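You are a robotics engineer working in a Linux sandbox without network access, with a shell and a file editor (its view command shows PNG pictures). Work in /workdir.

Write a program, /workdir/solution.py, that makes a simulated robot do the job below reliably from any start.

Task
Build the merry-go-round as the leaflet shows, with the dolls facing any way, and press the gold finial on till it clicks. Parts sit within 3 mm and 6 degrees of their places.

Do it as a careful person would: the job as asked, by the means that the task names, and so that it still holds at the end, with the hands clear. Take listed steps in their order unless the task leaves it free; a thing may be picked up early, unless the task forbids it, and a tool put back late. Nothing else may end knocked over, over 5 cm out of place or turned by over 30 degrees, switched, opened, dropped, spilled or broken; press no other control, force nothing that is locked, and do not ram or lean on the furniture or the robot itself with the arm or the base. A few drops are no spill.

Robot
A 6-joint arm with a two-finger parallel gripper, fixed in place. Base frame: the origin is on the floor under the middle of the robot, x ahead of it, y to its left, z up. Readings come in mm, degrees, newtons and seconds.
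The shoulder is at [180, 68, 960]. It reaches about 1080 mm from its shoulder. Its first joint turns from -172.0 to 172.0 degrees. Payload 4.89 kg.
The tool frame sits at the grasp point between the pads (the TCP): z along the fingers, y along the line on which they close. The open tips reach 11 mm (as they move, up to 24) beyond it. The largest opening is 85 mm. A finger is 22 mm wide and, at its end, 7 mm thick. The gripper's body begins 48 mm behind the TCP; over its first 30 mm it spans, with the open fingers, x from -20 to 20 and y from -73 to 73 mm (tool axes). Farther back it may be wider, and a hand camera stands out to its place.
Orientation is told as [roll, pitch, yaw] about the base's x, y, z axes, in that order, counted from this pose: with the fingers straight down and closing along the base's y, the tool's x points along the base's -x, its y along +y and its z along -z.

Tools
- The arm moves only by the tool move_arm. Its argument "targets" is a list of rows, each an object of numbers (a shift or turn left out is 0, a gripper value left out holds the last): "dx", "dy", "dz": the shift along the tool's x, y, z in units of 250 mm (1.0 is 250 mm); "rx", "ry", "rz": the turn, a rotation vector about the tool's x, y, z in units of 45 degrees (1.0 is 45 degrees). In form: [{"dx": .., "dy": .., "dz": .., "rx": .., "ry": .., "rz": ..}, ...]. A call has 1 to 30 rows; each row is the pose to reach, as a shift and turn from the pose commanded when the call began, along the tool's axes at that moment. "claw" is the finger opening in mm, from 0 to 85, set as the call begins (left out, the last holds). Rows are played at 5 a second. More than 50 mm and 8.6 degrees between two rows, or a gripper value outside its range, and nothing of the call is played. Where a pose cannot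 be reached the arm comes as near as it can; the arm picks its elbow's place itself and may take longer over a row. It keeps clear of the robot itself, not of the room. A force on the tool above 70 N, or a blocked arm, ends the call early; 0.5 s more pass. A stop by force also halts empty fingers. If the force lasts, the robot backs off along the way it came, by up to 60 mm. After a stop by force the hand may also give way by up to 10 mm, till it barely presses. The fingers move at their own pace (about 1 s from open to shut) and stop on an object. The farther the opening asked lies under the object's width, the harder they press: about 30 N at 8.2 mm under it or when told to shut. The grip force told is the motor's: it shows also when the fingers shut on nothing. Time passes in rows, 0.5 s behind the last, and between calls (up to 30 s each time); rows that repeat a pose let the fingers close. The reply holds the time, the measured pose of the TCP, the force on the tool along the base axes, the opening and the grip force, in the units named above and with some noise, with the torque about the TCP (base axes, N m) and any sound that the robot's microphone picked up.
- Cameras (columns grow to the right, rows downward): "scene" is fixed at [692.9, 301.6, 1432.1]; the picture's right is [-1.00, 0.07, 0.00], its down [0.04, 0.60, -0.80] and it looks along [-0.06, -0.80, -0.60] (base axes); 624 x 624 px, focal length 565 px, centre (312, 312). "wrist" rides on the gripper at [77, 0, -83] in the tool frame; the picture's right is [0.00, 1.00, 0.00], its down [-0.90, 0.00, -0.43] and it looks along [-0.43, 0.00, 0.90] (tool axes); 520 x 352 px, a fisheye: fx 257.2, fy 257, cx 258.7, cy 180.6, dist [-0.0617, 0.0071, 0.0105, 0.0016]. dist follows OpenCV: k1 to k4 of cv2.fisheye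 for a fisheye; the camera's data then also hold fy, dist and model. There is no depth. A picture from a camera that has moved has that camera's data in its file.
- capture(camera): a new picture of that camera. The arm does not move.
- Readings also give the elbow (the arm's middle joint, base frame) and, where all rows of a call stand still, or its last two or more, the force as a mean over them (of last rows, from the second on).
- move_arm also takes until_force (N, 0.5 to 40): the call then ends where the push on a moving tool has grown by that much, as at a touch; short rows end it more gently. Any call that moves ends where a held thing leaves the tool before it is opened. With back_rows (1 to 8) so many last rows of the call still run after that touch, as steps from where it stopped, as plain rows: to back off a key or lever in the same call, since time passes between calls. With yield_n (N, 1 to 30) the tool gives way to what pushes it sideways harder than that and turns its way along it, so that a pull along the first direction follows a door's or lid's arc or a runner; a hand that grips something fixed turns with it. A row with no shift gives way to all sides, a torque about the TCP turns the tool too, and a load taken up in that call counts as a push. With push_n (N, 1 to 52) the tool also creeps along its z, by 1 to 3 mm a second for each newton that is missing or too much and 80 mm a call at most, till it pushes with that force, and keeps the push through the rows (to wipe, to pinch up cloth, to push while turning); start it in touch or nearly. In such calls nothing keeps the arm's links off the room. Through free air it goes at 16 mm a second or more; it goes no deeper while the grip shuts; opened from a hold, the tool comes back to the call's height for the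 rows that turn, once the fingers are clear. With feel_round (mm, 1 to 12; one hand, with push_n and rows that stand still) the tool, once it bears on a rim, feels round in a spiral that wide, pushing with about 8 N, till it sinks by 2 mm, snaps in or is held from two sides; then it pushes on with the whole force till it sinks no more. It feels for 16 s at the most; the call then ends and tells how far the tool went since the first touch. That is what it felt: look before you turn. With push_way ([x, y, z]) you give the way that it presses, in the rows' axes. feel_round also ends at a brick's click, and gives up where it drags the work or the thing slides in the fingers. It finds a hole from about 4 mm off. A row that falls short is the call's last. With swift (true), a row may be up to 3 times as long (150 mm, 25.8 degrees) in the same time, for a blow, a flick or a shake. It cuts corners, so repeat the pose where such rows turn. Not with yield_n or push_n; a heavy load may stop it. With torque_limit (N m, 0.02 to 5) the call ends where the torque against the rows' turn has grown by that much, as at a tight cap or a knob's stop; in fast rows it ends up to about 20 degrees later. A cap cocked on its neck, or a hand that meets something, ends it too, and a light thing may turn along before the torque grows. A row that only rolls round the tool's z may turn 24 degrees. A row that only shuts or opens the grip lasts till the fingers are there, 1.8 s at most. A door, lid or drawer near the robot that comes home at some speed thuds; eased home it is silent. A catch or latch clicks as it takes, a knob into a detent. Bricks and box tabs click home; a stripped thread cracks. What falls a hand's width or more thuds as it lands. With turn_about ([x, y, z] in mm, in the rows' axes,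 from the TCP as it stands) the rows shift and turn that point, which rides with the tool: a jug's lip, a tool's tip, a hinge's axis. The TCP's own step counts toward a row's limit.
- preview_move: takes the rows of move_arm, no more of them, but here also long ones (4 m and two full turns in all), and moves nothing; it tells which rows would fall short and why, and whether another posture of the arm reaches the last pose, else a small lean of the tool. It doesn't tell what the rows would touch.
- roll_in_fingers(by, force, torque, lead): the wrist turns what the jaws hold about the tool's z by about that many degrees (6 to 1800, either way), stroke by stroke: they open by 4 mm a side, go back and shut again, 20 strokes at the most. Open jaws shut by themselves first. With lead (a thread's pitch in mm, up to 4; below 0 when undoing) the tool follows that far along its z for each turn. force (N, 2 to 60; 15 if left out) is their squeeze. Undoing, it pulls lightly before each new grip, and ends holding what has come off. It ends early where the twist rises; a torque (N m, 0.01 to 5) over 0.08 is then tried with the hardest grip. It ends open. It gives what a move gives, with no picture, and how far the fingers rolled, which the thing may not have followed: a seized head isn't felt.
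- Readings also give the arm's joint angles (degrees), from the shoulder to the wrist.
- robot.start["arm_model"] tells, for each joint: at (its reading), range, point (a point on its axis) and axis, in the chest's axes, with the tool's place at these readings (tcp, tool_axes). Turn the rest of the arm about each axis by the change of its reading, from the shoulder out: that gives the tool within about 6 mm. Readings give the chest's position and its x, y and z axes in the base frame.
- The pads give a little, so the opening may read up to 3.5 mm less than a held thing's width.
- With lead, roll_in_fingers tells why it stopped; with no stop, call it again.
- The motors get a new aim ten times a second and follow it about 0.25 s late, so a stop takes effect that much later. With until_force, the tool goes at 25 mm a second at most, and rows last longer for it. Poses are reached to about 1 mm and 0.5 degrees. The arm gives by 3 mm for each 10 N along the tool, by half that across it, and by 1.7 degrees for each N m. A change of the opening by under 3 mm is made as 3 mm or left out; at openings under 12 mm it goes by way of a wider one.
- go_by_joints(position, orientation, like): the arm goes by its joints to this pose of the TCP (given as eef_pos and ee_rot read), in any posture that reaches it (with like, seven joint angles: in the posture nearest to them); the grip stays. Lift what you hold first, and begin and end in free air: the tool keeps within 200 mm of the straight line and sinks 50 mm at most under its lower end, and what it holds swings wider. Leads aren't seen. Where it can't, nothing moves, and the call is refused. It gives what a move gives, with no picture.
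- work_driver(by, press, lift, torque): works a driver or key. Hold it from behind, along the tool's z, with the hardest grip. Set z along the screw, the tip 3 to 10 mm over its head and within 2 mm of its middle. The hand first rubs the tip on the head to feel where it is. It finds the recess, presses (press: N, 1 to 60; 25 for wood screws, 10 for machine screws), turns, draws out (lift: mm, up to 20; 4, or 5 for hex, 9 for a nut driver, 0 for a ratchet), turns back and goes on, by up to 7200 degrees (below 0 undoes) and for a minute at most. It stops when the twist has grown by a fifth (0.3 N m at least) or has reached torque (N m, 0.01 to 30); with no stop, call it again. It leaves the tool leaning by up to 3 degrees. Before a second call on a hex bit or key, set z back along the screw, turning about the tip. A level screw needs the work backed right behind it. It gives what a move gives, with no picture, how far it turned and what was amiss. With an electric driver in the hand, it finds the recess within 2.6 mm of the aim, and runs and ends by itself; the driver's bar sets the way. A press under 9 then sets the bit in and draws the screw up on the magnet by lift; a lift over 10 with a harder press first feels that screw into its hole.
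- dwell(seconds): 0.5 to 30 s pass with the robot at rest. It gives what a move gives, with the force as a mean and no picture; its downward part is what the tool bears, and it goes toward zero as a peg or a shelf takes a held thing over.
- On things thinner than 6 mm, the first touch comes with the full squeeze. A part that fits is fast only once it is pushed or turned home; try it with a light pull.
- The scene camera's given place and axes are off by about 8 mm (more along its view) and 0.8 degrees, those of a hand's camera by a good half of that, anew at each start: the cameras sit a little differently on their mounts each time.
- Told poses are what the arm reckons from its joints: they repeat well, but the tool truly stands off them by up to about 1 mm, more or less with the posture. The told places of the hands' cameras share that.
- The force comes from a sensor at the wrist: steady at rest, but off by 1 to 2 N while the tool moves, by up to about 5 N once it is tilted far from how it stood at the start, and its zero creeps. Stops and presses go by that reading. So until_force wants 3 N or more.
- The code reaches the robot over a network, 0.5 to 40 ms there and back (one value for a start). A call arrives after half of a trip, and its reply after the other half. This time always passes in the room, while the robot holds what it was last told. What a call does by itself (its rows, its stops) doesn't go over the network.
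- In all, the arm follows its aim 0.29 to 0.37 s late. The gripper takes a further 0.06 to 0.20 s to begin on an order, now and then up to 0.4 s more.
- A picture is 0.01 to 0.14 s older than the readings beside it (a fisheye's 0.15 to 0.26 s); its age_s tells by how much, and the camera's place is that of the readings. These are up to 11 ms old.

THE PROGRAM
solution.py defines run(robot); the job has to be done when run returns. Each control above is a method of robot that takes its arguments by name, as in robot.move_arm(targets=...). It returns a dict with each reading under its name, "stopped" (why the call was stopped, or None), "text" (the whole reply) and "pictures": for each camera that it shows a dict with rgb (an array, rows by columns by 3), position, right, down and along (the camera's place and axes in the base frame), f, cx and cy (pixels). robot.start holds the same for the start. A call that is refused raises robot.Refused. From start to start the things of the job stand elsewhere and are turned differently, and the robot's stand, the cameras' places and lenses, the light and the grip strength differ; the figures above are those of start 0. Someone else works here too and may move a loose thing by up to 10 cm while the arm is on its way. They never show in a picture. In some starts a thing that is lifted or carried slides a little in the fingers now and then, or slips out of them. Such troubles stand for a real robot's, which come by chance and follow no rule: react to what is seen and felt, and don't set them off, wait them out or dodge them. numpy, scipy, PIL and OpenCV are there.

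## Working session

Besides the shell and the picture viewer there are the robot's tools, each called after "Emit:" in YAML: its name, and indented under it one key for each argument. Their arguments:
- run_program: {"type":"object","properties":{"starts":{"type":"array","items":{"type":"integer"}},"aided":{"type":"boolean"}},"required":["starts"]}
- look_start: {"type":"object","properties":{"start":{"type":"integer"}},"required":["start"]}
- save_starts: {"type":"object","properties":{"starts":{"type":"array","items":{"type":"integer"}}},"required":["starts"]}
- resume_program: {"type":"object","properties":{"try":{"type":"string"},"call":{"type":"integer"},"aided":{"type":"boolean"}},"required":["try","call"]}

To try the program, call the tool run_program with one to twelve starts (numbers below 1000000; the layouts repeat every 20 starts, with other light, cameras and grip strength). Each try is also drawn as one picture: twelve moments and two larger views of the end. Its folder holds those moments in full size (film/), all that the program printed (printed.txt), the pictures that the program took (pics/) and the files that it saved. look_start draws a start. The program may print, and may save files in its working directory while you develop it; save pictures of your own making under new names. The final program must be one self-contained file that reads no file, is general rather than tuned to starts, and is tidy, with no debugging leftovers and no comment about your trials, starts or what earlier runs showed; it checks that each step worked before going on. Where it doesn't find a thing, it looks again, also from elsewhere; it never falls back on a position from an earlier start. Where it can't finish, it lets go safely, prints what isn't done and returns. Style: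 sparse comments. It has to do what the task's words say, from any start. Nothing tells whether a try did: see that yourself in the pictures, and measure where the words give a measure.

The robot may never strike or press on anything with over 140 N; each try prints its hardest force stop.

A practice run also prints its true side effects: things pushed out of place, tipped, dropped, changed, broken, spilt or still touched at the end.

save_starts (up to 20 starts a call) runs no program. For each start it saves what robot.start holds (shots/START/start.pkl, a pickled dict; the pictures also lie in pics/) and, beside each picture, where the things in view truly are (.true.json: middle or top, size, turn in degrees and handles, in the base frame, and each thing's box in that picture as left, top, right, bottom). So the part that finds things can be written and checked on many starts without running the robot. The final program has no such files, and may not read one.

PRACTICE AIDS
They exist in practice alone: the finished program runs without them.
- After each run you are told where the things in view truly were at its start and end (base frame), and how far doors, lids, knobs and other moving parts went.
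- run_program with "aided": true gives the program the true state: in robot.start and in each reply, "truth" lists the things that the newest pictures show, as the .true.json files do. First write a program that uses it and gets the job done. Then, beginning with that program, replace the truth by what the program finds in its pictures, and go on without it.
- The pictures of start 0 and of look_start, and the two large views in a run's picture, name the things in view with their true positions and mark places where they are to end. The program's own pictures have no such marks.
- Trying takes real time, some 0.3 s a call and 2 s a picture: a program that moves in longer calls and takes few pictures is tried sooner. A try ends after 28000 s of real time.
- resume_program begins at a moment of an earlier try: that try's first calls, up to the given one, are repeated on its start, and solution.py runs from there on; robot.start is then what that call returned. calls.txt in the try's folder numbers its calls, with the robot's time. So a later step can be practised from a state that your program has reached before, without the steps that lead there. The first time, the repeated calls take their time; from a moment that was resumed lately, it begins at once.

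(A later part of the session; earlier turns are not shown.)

```bash
cd /workdir && ls && wc -l src/*.py && cat build.py
```

```text
audit.py
build.py
cal.pkl
core0.py
dbg.py
dev.py
dims.py
dry.py
ds.py
ed.py
mont.py
pics
py
rec.py
replay.py
runs
shots
snap
solution.py
src
st.py
start0
state.pkl
t_find.py
t_held.py
t_plan.py
t_slide.py
trace.txt
v
vis0.py
x1.py
x2.py
x3.py
x3b.py
x4.py
   73 src/a_base.py
  123 src/b_view.py
   39 src/c_hand.py
  117 src/d_board.py
  283 src/e_parts.py
   76 src/f_room.py
  171 src/g_find.py
  171 src/h_arm.py
  152 src/i_grip.py
  219 src/j_cell.py
  148 src/k_hands.py
  334 src/l_job.py
 1906 total
import glob,sys
def source(): return ''.join(open(f).read() for f in sorted(glob.glob('/workdir/src/[a-z]_*.py')))
if __name__=='__main__':
    s=source()
    for t in sys.argv[1:]: s+='\n\n'+open(t).read()
    open('/workdir/solution.py','w').write(s.rstrip()+'\n')
```

```bash
cd /workdir && cat src/a_base.py src/b_view.py src/e_parts.py
```

```text
"""Builds the toy merry-go-round of the leaflet and presses its finial on."""
import itertools
from collections import Counter
from dataclasses import dataclass, field, replace
from functools import lru_cache

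import cv2
import numpy as np
from scipy import ndimage as ndi
from scipy.optimize import least_squares, minimize
from scipy.spatial.transform import Rotation

UP = np.array([0.0, 0.0, 1.0])
DOWNWARD = np.diag([-1.0, 1.0, -1.0])


class Trouble(Exception):
    """A step did not work; it may be tried again."""


class Stuck(Exception):
    """The job cannot go on."""


def unit(v):
    return v / (np.linalg.norm(v, axis=-1, keepdims=True) + 1e-12)


def rot(vector):
    return Rotation.from_rotvec(vector, degrees=True).as_matrix()


def turn_of(matrix):
    return Rotation.from_matrix(matrix).as_rotvec(degrees=True)


def heading(angle):
    return np.array([np.cos(np.radians(angle)), np.sin(np.radians(angle)), 0.0])


def bearing(v):
    return np.degrees(np.arctan2(v[1], v[0]))


def wrap(angle, period=360.0):
    return (angle + period / 2) % period - period / 2


def apart(a, b):
    return float(np.hypot(a[0] - b[0], a[1] - b[1]))


def angle_between(a, b):
    return float(np.degrees(np.arccos(np.clip(unit(a) @ unit(b), -1, 1))))


def swing(a, b):
    """The shortest rotation that takes direction a to b."""
    axis = np.cross(a, b)
    if np.linalg.norm(axis) < 1e-9:
        axis = np.cross(a, [0.6, 0.8, 0.1])
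    return rot(unit(axis) * angle_between(a, b))


def attitude(yaw, lean=0.0):
    """Tool axes; a positive lean brings the hand camera over the fingertips."""
    return rot(UP * yaw) @ rot([0, lean, 0]) @ DOWNWARD


def ramp(x, low, high):
    return np.clip((x - low) / (high - low), 0, 1)


# ---------------------------------------------------------------- pictures

def greenness(r, g, b):
    return np.log(g) - 0.55 * np.log(r) - 0.45 * np.log(b)


def pale(r, g, b):
    return ramp(r, 1.15, 1.45) * ramp(-greenness(r, g, b), -0.14, -0.08)


COLOURS = {
    "table": lambda r, g, b: ramp(greenness(r, g, b), 0.04, 0.11) * ramp(-np.abs(np.log(r / b)), -0.6, -0.4) * ramp(g / r, 0.9, 1.0),
    "grey": lambda r, g, b: ramp(-np.abs(greenness(r, g, b)), -0.1, -0.06) * ramp(-np.abs(np.log(r / b) + 0.05), -0.5, -0.35) * ramp(g, 0.3, 0.4),
    "teal": lambda r, g, b: ramp((np.minimum(g, b) - r) / g, 0.15, 0.35) * ramp(g / b, 0.72, 0.85),
    "red": lambda r, g, b: ramp((r - np.maximum(g, b)) / r, 0.18, 0.42) * ramp((b - g) / r, -0.22, -0.12) * ramp((g - b) / r, -0.2, -0.1),
    "blue": lambda r, g, b: np.interp((b - np.maximum(r, g)) / b, (0.12, 0.28, 0.55), (0, 0.55, 1.25)),
    "green": lambda r, g, b: ramp((g - np.maximum(r, b)) / g, 0.17, 0.33),
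    "yellow": lambda r, g, b: ramp((r - b) / r, 0.4, 0.62) * ramp((g - b) / r, 0.16, 0.3),
    "warm": lambda r, g, b: ramp((r - b) / r, 0.16, 0.34) * ramp(r / g, 0.95, 1.08),
    "striped": lambda r, g, b: 0.6 * COLOURS["warm"](r, g, b) + 0.6 * ramp((r - b) / r, 0.4, 0.62) * ramp((g - b) / r, 0.05, 0.16),
    "orange": lambda r, g, b: -g / r,
    "head": lambda r, g, b: np.interp(g / r, (0.36, 0.48, 0.76, 0.88), (0, 1, 1, 0)) * ramp((g - b) / r, 0.04, 0.12) * ramp(b / r, 0.08, 0.18),
    "paper": pale,
    "white": lambda r, g, b: pale(r, g, b) * ramp(b / r, 0.7, 0.85),
    "wood": lambda r, g, b: np.maximum(pale(r, g, b) * ramp(-b / r, -0.98, -0.9), ramp((r - b) / r, 0.1, 0.24) * ramp(r / g, 0.96, 1.04)) * ramp(g / r, 0.55, 0.68),
    "canopy": lambda r, g, b: np.maximum(COLOURS["red"](r, g, b), np.maximum(pale(r, g, b), COLOURS["wood"](r, g, b))),
    "light": lambda r, g, b: 1.8 * np.log((r + g + b) / 3),
    "plain": lambda r, g, b: -4 * np.hypot(np.log(r / b) - 0.03, 2.5 * greenness(r, g, b)),
    "chalk": lambda r, g, b: ramp(r, 0.6, 0.9) * ramp(-np.abs(greenness(r, g, b)), -0.13, -0.08) * ramp(b / r, 0.6, 0.74),
    "pink": lambda r, g, b: ramp((r - g) / r, 0.15, 0.25) * ramp((b - g) / r, 0.03, 0.09),
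}


class View:
    """One picture with its camera."""

    def __init__(self, picture, mount=np.zeros(6), tool=None, gap=85.0):
        self.rgb = np.asarray(picture["rgb"])[..., :3].astype(np.float32)
        self.told_p = np.array(picture["position"], float)
        self.told_R = Rotation.from_matrix(np.array([picture[k] for k in ("right", "down", "along")]).T).as_matrix()
        self.f = np.array([picture["f"], picture.get("fy", picture["f"])])
        self.c = np.array([picture["cx"], picture["cy"]])
        self.k = picture.get("dist")
        self.tool, self.gap = tool, gap
        self.open = np.ones(self.rgb.shape[:2], np.float32)
        self.grey, self.maps = np.full(3, 110.0, np.float32), {}
        self.remount(mount)
        if self.k is not None:
            rows, columns = np.indices(self.open.shape)
            self.open[np.hypot(columns - self.c[0], rows - self.c[1]) > 0.96 * self.f[0]] = 0
        if tool is not None:
            for low, high in hand_boxes(gap, fingers_only=True):
                self.blank(box_corners(low - 1.5, high + 1.5) @ tool[1].T + tool[0])

    def remount(self, mount):
        self.p = self.told_p + self.told_R @ mount[:3]
        self.R = self.told_R @ rot(mount[3:])

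    def _radial(self, t):
        s = t * t
        return 1 + s * (self.k[0] + s * (self.k[1] + s * (self.k[2] + s * self.k[3])))

    def project(self, points):
        q = (points - self.p) @ self.R
        if self.k is None:
            return q[..., :2] / np.maximum(q[..., 2:], 1.0) * self.f + self.c
        r = np.hypot(q[..., 0], q[..., 1]) + 1e-9
        t = np.minimum(np.arctan2(r, q[..., 2]), 1.5)
        return q[..., :2] * (t * self._radial(t) / r)[..., None] * self.f + self.c

    def ray(self, uv):
        a = (np.asarray(uv, float) - self.c) / self.f
        if self.k is None:
            return unit(np.concatenate([a, np.ones_like(a[..., :1])], -1)) @ self.R.T
        r = t = np.linalg.norm(a, axis=-1, keepdims=True) + 1e-9
        for _ in range(8):
            t = r / self._radial(t)
        return np.concatenate([a / r * np.sin(t), np.cos(t)], -1) @ self.R.T

    def on_level(self, uv, z):
        d = self.ray(uv)
        return self.p + d * ((z - self.p[2]) / np.minimum(d[..., 2:], -0.02))

    @staticmethod
    def sample(image, uv, how=cv2.INTER_LINEAR):
        flat = np.asarray(uv, np.float32).reshape(-1, 2)
        rows = np.pad(flat, ((0, -len(flat) % 256 or 256), (0, 0))).reshape(-1, 256, 2)
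        out = cv2.remap(image, rows, None, how).reshape((-1,) + image.shape[2:])
        return out[:len(flat)].reshape(np.shape(uv)[:-1] + image.shape[2:])

    def shows(self, uv):
        return self.sample(self.open, uv) > 0.99

    def balance(self, board, fallback):
        """Takes the board's grey as the measure of the light's colour and strength."""
        u, v = np.meshgrid(np.linspace(-410, 410, 83), np.linspace(-150, 150, 31))
        points = board.world(np.stack([u, v, 0 * u], -1).reshape(-1, 3))
        pixels = np.round(self.project(points) / 3) * 3
        pixels = np.unique(pixels[self.shows(pixels)], axis=0)
        rgb = self.sample(self.rgb, pixels) + 1
        logs = np.log(rgb / fallback * fallback.mean())
        plain = (np.abs(logs[:, 1] - 0.55 * logs[:, 0] - 0.45 * logs[:, 2]) < 0.08) & (np.abs(logs[:, 0] - logs[:, 2]) < 0.4)
        rgb = rgb[plain & (rgb.mean(1) > 35) & (rgb.mean(1) < 175)]
        self.grey, self.maps = np.median(rgb, axis=0) if len(rgb) > 40 else fallback, {}

    def colour(self, name):
        if name not in self.maps:
            if "rgb" not in self.maps:
                tint = self.grey / self.grey.mean() / np.float32([0.95, 1.0, 1.05])
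                self.maps["rgb"] = (cv2.GaussianBlur(self.rgb, (0, 0), 0.7) / tint + 4) / (self.grey.mean() + 4)
            self.maps[name] = np.float32(COLOURS[name](*np.moveaxis(self.maps["rgb"], -1, 0)))
        return self.maps[name]

    def blank(self, edges):
        """Leaves out the part of the picture that a convex body covers."""
        steps = np.linspace(0, 1, 7)[:, None, None, None]
        points = (edges[:, None] * steps + edges[None] * (1 - steps)).reshape(-1, 3)
        points = points[(points - self.p) @ self.R[:, 2] > 5]
        if len(points) > 2:
            hull = cv2.convexHull(self.project(points).clip(-4000, 4000).astype(np.float32))
            cv2.fillConvexPoly(self.open, np.round(hull).astype(np.int32), 0)


# ---------------------------------------------------------------- the parts

def ball(radius, height):
    return [(radius * np.sin(a), height - radius * np.cos(a)) for a in np.linspace(0.15, np.pi - 0.15, 11)]


@dataclass
class Shape:
    """A turned part: convex pieces as (colour, [(radius, height)]), rims as (x, y, height, radius, bright side, facing).

    A pattern that repeats every period degrees has marks: (colour, sign, radius, height, angle, width in degrees).
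    """
    pieces: list
    rims: list = field(default_factory=list)
    period: float = 0.0
    marks: tuple = ()
    reversible: bool = False

    def __post_init__(self):
        self.radius = max(r for _, outline in self.pieces for r, _ in outline)
        self.height = max(h for _, outline in self.pieces for _, h in outline)
        turn = np.linspace(0, 2 * np.pi, 96 if self.radius > 30 else 40, endpoint=False)
        self.colour = self.pieces[0][0]
        self.skins = [np.array([(r * np.cos(a), r * np.sin(a), h) for r, h in outline for a in turn]) for _, outline in self.pieces]


def tube(colour, radius, height, bore, *pattern):
    rims = [(0, 0, height, bore, -1, 1), (0, 0, 0, bore, -1, -1)]
    if colour == "white":
        rims += [(0, 0, height, radius, 1, 1), (0, 0, 0, radius, 1, -1)]
    return Shape([(colour, [(radius, 0), (radius, height)])], rims, *pattern, reversible=True)


def tub(colour):
    return Shape([(colour, [(18.3, 0), (19.6, 0.6), (20.1, 2), (20.1, 20), (19.6, 21.4), (18.3, 22)])], [(0, 0, 22, 12.3, -1, 1)])


def doll(colour):
    return Shape([(colour, [(10.8, 0), (10.8, 19.2), (6, 37)]), ("head", ball(10.3, 45.7))])


DECK_TOP, SEAT_CIRCLE, POLE_CIRCLE = 16.0, 56.0, 76.0
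AXLE_TOP, PLINTH_TOP = 178.0, 18.0

SHAPES = {
    "plinth": Shape([("teal", [(70, 0), (70, 11.5), (60, 16), (30, PLINTH_TOP)]),
                     ("warm", [(5, PLINTH_TOP), (5, AXLE_TOP - 11), (4, AXLE_TOP)])]),
    "ring": tube("white", 19.5, 8, 5.5),
    "deck": Shape([("wood", [(89, 0), (89, DECK_TOP)]), (None, [(15, DECK_TOP), (15, 32)])],
                  [(0, 0, DECK_TOP, 89, 1, 1), (0, 0, 32, 5.5, -1, 1)]
                  + [(*(SEAT_CIRCLE * heading(90 * i))[:2], DECK_TOP, 20.6, -1, 1) for i in range(4)]
                  + [(*(POLE_CIRCLE * heading(45 + 90 * i))[:2], DECK_TOP, 5.5, -1, 1) for i in range(4)],
                  90, ("light", -1, POLE_CIRCLE, DECK_TOP, 45, 8)),
    "column": tube("striped", 15, 56.3, 5.3, 60, ("orange", 1, 10.5, 56, 15, 30)),
    "red tub": tub("red"),
    "blue tub": tub("blue"),
    "yellow doll": doll("yellow"),
    "green doll": doll("green"),
    "pole": Shape([("white", [(5, 0), (5, 84)])], reversible=True),
    "canopy": Shape([("canopy", [(94, 0), (94, 11.5), (17, 36.5)]), (None, [(16, 36), (16, 50)])], [(0, 0, 50, 5.5, -1, 1)],
                    60, ("red", 1, 65, 21, 15, 30)),
    "collar": Shape([("blue", [(12.5, 0), (14, 5), (12.5, 10)])], [(0, 0, 10, 6.3, -1, 1), (0, 0, 0, 6.3, -1, -1)], reversible=True),
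    "finial": Shape([("yellow", [(10, 0), (12.2, 4), (13.3, 10), (13.3, 13), (12, 20), (7.4, 26)]), ("yellow", [(7.4, 26), (1.3, 36.5)])], [(0, 0, 0, 4.5, -1, -1)]),
}


@dataclass(eq=False)
class Part:
    """A part's pose: p is the middle of its foot, R's third column its axis."""
    kind: str
    p: np.ndarray
    R: np.ndarray
    score: float = 0.0
    stance: str = "upright"
    sunk: float = 0.0

    @property
    def shape(self):
        return SHAPES[self.kind]

    @property
    def axis(self):
        return self.R[:, 2]

    @property
    def middle(self):
        return self.at(self.shape.height / 2)

    def at(self, height):
        return self.p + self.axis * height

    def world(self, local):
        return local @ self.R.T + self.p

    def carried(self, p, R):
        return replace(self, p=R @ self.p + p, R=R @ self.R)

    def within(self, p, R):
        return replace(self, p=R.T @ (self.p - p), R=R.T @ self.R)


def outlines(part, eye):
    """Each piece's outline as seen from a point: (corners in a flat view, corners on the part)."""
    toward = unit(part.middle - eye)
    if part.shape.radius > 30 and np.linalg.norm(part.middle - eye) < 220:
        toward = unit(toward + unit(-part.axis * np.sign((eye - part.p) @ part.axis)))
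    frame = swing(UP, toward)

    def flat(points):
        q = (points - eye) @ frame
        return (q[:, :2] / np.maximum(q[:, 2:], 0.05 * np.linalg.norm(q, axis=1, keepdims=True)) * 1000).astype(np.float32)

    hulls = []
    for skin in part.shape.skins:
        seen = flat(part.world(skin))
        order = cv2.convexHull(seen, returnPoints=False)[:, 0]
        hulls.append((seen[order], skin[order]))
    return flat, hulls


def inside(hull, points, margin=0.0):
    edge = unit(np.roll(hull, -1, 0) - hull)
    offset = points[:, None] - hull
    return (edge[:, 0] * offset[..., 1] - edge[:, 1] * offset[..., 0]).min(1) > -margin


def contour_points(view, part, spacing):
    """The part's visible edges: (colour or None for a rim, points on the part, pixels, outward normals)."""
    flat, hulls = outlines(part, view.p)
    eye = (view.p - part.p) @ part.R
    scale = view.f[0] / np.linalg.norm(part.middle - view.p)
    order = np.argsort([abs(np.clip(eye[2], s[:, 2].min(), s[:, 2].max()) - eye[2]) for s in part.shape.skins])
    found = []

    def add(colour, points, tangents, sign, keep):
        keep &= points[:, 2] >= part.sunk - 0.01
        uv = view.project(part.world(points))
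        t = unit(view.project(part.world(points + 0.2 * tangents)) - uv)
        found.append((colour, points[keep], uv[keep], (sign * t[:, ::-1] * [1, -1])[keep]))

    for x, y, h, r, bright, facing in part.shape.rims:
        if facing * unit(eye - [x, y, h])[2] > 0.4:
            a = np.linspace(0, 2 * np.pi, int(np.clip(2 * np.pi * r * scale / spacing, 12, 80)), endpoint=False)
            points = np.stack([x + r * np.cos(a), y + r * np.sin(a), h + 0 * a], 1)
            keep = np.ones(len(a), bool)
            for (hull, _), skin in zip(hulls, part.shape.skins):
                if facing > 0 and skin[:, 2].min() >= h - 0.1:
                    keep &= ~inside(hull, flat(part.world(points)), 15)
            add(None, points, np.stack([-np.sin(a), np.cos(a), 0 * a], 1), -facing * bright, keep)
    for i, ((colour, _), (hull, corners)) in enumerate(zip(part.shape.pieces, hulls)):
        if colour:
            run = np.r_[0, np.cumsum(np.linalg.norm(np.roll(hull, -1, 0) - hull, axis=1))]
            marks = np.linspace(0, run[-1], int(np.clip(run[-1] * view.f[0] / 1000 / spacing, 16, 90)), endpoint=False)
            k = np.searchsorted(run, marks, side="right") - 1
            step = (np.roll(corners, -1, 0) - corners)[k]
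            points = corners[k] + step * ((marks - run[k]) / np.diff(run)[k])[:, None]
            keep = np.ones(len(k), bool)
            for j, (other, _) in enumerate(hulls):
                behind = list(order).index(j) > list(order).index(i)
                if j != i and not (behind and part.shape.pieces[j][0] not in (None, colour)):
                    keep &= ~inside(other, flat(part.world(points)), 500 / view.f[0])
            add(colour, points, unit(step), 1, keep)
    return [entry for entry in found if len(entry[1])]


def edge_contrast(view, colour, strip):
    """How much more like the part it looks just inside each point of the strips than just outside."""
    def inner_outer(name):
        profile = ndi.uniform_filter1d(view.sample(view.colour(name), strip).mean(1), 3, axis=1)
        return np.roll(profile, 4, 1), np.roll(profile, -4, 1)

    def step(name):
        return np.subtract(*inner_outer(name)).clip(0, 1)

    if colour == "white":
        return np.maximum(step("light"), step("plain")) * inner_outer("chalk")[0]
    return step(colour or "light")


def measure_edges(view, part, reach, others):
    """Looks across each expected edge for the true one."""
    steps = np.arange(-reach - 4, reach + 4.1, 0.5)
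    out = []
    for colour, points, uv, normal in contour_points(view, part, 3.0):
        keep = view.shows(uv + 3 * normal) & view.shows(uv - 3 * normal)
        for other in others:
            flat, hulls = outlines(other, view.p)
            for (hull, corners) in hulls:
                where = part.world(points)
                nearer = np.linalg.norm(other.world(corners.mean(0)) - view.p) < np.linalg.norm(where - view.p, axis=1)
                if other.shape.radius > 30:
                    nearer = where[:, 2] < other.world(corners)[:, 2].max() - 3
                keep &= ~(nearer & inside(hull, flat(where), 2500 / view.f[0]))
        if not keep.any():
            continue
        points, uv, normal = points[keep], uv[keep], normal[keep]
        strip = uv[:, None, None] + normal[:, None, None] * steps[:, None] + (normal[:, ::-1] * [1, -1])[:, None, None] * np.array([-0.8, 0, 0.8])[:, None, None]
        rgb = view.sample(view.rgb, strip, cv2.INTER_CUBIC).mean(1) / view.grey.mean()
        slope = ndi.gaussian_filter1d(rgb, 1.6, axis=1, order=1)
        strength = np.linalg.norm(slope, axis=-1) if colour else -slope.sum(-1) / 1.7
        contrast = edge_contrast(view, colour, strip)
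        peak = (strength >= np.roll(strength, 1, 1)) & (strength > np.roll(strength, -1, 1)) & (np.abs(steps) <= reach)
        merit = np.sqrt(strength.clip(0)) * contrast * peak * (1 - 0.4 * (steps / reach) ** 2)
        rows, i = np.arange(len(uv)), merit[:, 1:-1].argmax(1) + 1
        a, b, c = strength[rows, i - 1], strength[rows, i], strength[rows, i + 1]
        offset = steps[i] + 0.25 * (a - c) / np.minimum(a - 2 * b + c, -1e-9)
        good = (merit[rows, i] > 0) & (contrast[rows, i] > 0.25) & (b > 0.012)
        out.append((points, normal, np.where(good, offset, 0), good * ramp(contrast[rows, i], 0.0, 0.6), np.full(len(uv), bool(colour))))
    return [np.concatenate(column) for column in zip(*out)] if out else None


def refine(part, views, prior, reaches=(8, 6, 4, 3, 2, 2), others=()):
    """Fits a part's pose to its edges. prior(part) gives the likely pose, a frame and the spreads in that frame."""
    others = [other for other in others if other.kind != part.kind or apart(other.p, part.p) > 8]
    swell = 0.0
    for reach in reaches:
        likely, frame, spread = prior(part)
        pivot = part.middle
        tilt = turn_of(part.R @ likely.R.T) if part.shape.period else turn_of(swing(likely.axis, part.axis))
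        stiff = np.zeros((7, 7))
        stiff[:3, :3] = stiff[3:6, 3:6] = frame.T
        stiff[6, 6] = 1
        stiff /= np.r_[spread, 0.4][:, None]
        strain = stiff @ np.r_[pivot - likely.middle, tilt, swell]
        rows, wanted, trust, hits, expected = [], [], [], 0.0, 0.0
        for view in views:
            near = [o for o in others if angle_between(o.middle - view.p, pivot - view.p) < np.degrees(
                (o.shape.height + 2 * o.shape.radius) / 1.5 / np.linalg.norm(o.middle - view.p)
                + (part.shape.height + 2 * part.shape.radius) / 2 / np.linalg.norm(pivot - view.p))]
            edges = measure_edges(view, part, reach, near)
            if edges is None:
                continue
            points, normal, offset, good, outer = edges
            where = part.world(points)
            uv = view.project(where)
            grad = np.stack([((view.project(where + 0.1 * e) - uv) * normal).sum(1) / 0.1 for e in np.eye(3)], 1)
            rows.append(np.c_[grad, np.radians(np.cross(where - pivot, grad)), outer])
            wanted.append(offset - swell * outer)
            trust.append(good * min(1.0, 20 / (good.sum() + 1e-9)) / 0.4 ** 2)
            hits += ((good > 0) * np.exp(-0.5 * (wanted[-1] / 1.0) ** 2)).sum()
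            expected += len(offset)
        if not rows:
            return replace(part, score=0.0)
        J, wanted, trust = np.vstack(rows), np.concatenate(wanted), np.concatenate(trust)
        step = np.zeros(7)
        for width in (reach, reach / 2, reach / 4, reach / 4):
            w = trust / (1 + ((J @ step - wanted) / max(width, 0.6)) ** 2) ** 1.5
            step = np.linalg.solve((J.T * w) @ J + stiff.T @ stiff + 1e-3 * np.eye(7), (J.T * w) @ wanted - stiff.T @ strain)
        if not any(x or y for x, y, *_ in part.shape.rims):
            step[3:6] -= part.axis * (part.axis @ step[3:6])
        turn, swell = rot(step[3:6]), swell + step[6]
        part = replace(part, p=pivot + step[:3] + turn @ (part.p - pivot), R=turn @ part.R, score=hits / (expected + 8))
    return part


def around(likely, shift=(8, 8, 1), turn=(1, 1, 10), frame=np.eye(3)):
    return lambda part: (likely, frame, np.r_[shift, turn])


def read_turn(part, views):
    """Turns a patterned part about its axis to where its marks are."""
    colour, sign, radius, height, angle, width = part.shape.marks
    angles = np.arange(0, 360, 0.5)
    outward, toward = np.array([heading(a) for a in angles]), unit(views[0].p - part.at(height)) @ part.R
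    sideways = part.kind == "column" and len(views) == 1 and toward[2] < 0.4
    if sideways:
        radius, height = part.shape.radius, 0.8 * height
    profile, weight = votes(views, colour, part.world(radius * outward + height * UP))
    weight = weight * (outward @ toward > 0.6) if sideways else weight
    fold = (-1, int(2 * part.shape.period))
    profile = (profile * weight).reshape(fold).sum(0) / (weight.reshape(fold).sum(0) + 1e-9)
    profile = ndi.gaussian_filter1d(sign * profile, 0.8 * width, mode="wrap")
    return replace(part, R=part.R @ rot(UP * wrap(angles[profile.argmax()] - angle, part.shape.period)))


def votes(views, colour, points):
    """The mean of a colour over the views that show the points, and how well they are shown."""
    total, weights = 0.0, 0.0
    for view in views:
        uv = view.project(points)
        weight = view.shows(uv) / (1 + (np.linalg.norm(points - view.p, axis=-1) / 400) ** 4)
        total, weights = total + weight * view.sample(view.colour(colour), uv), weights + weight
    return total / (weights + 1e-6), weights
```

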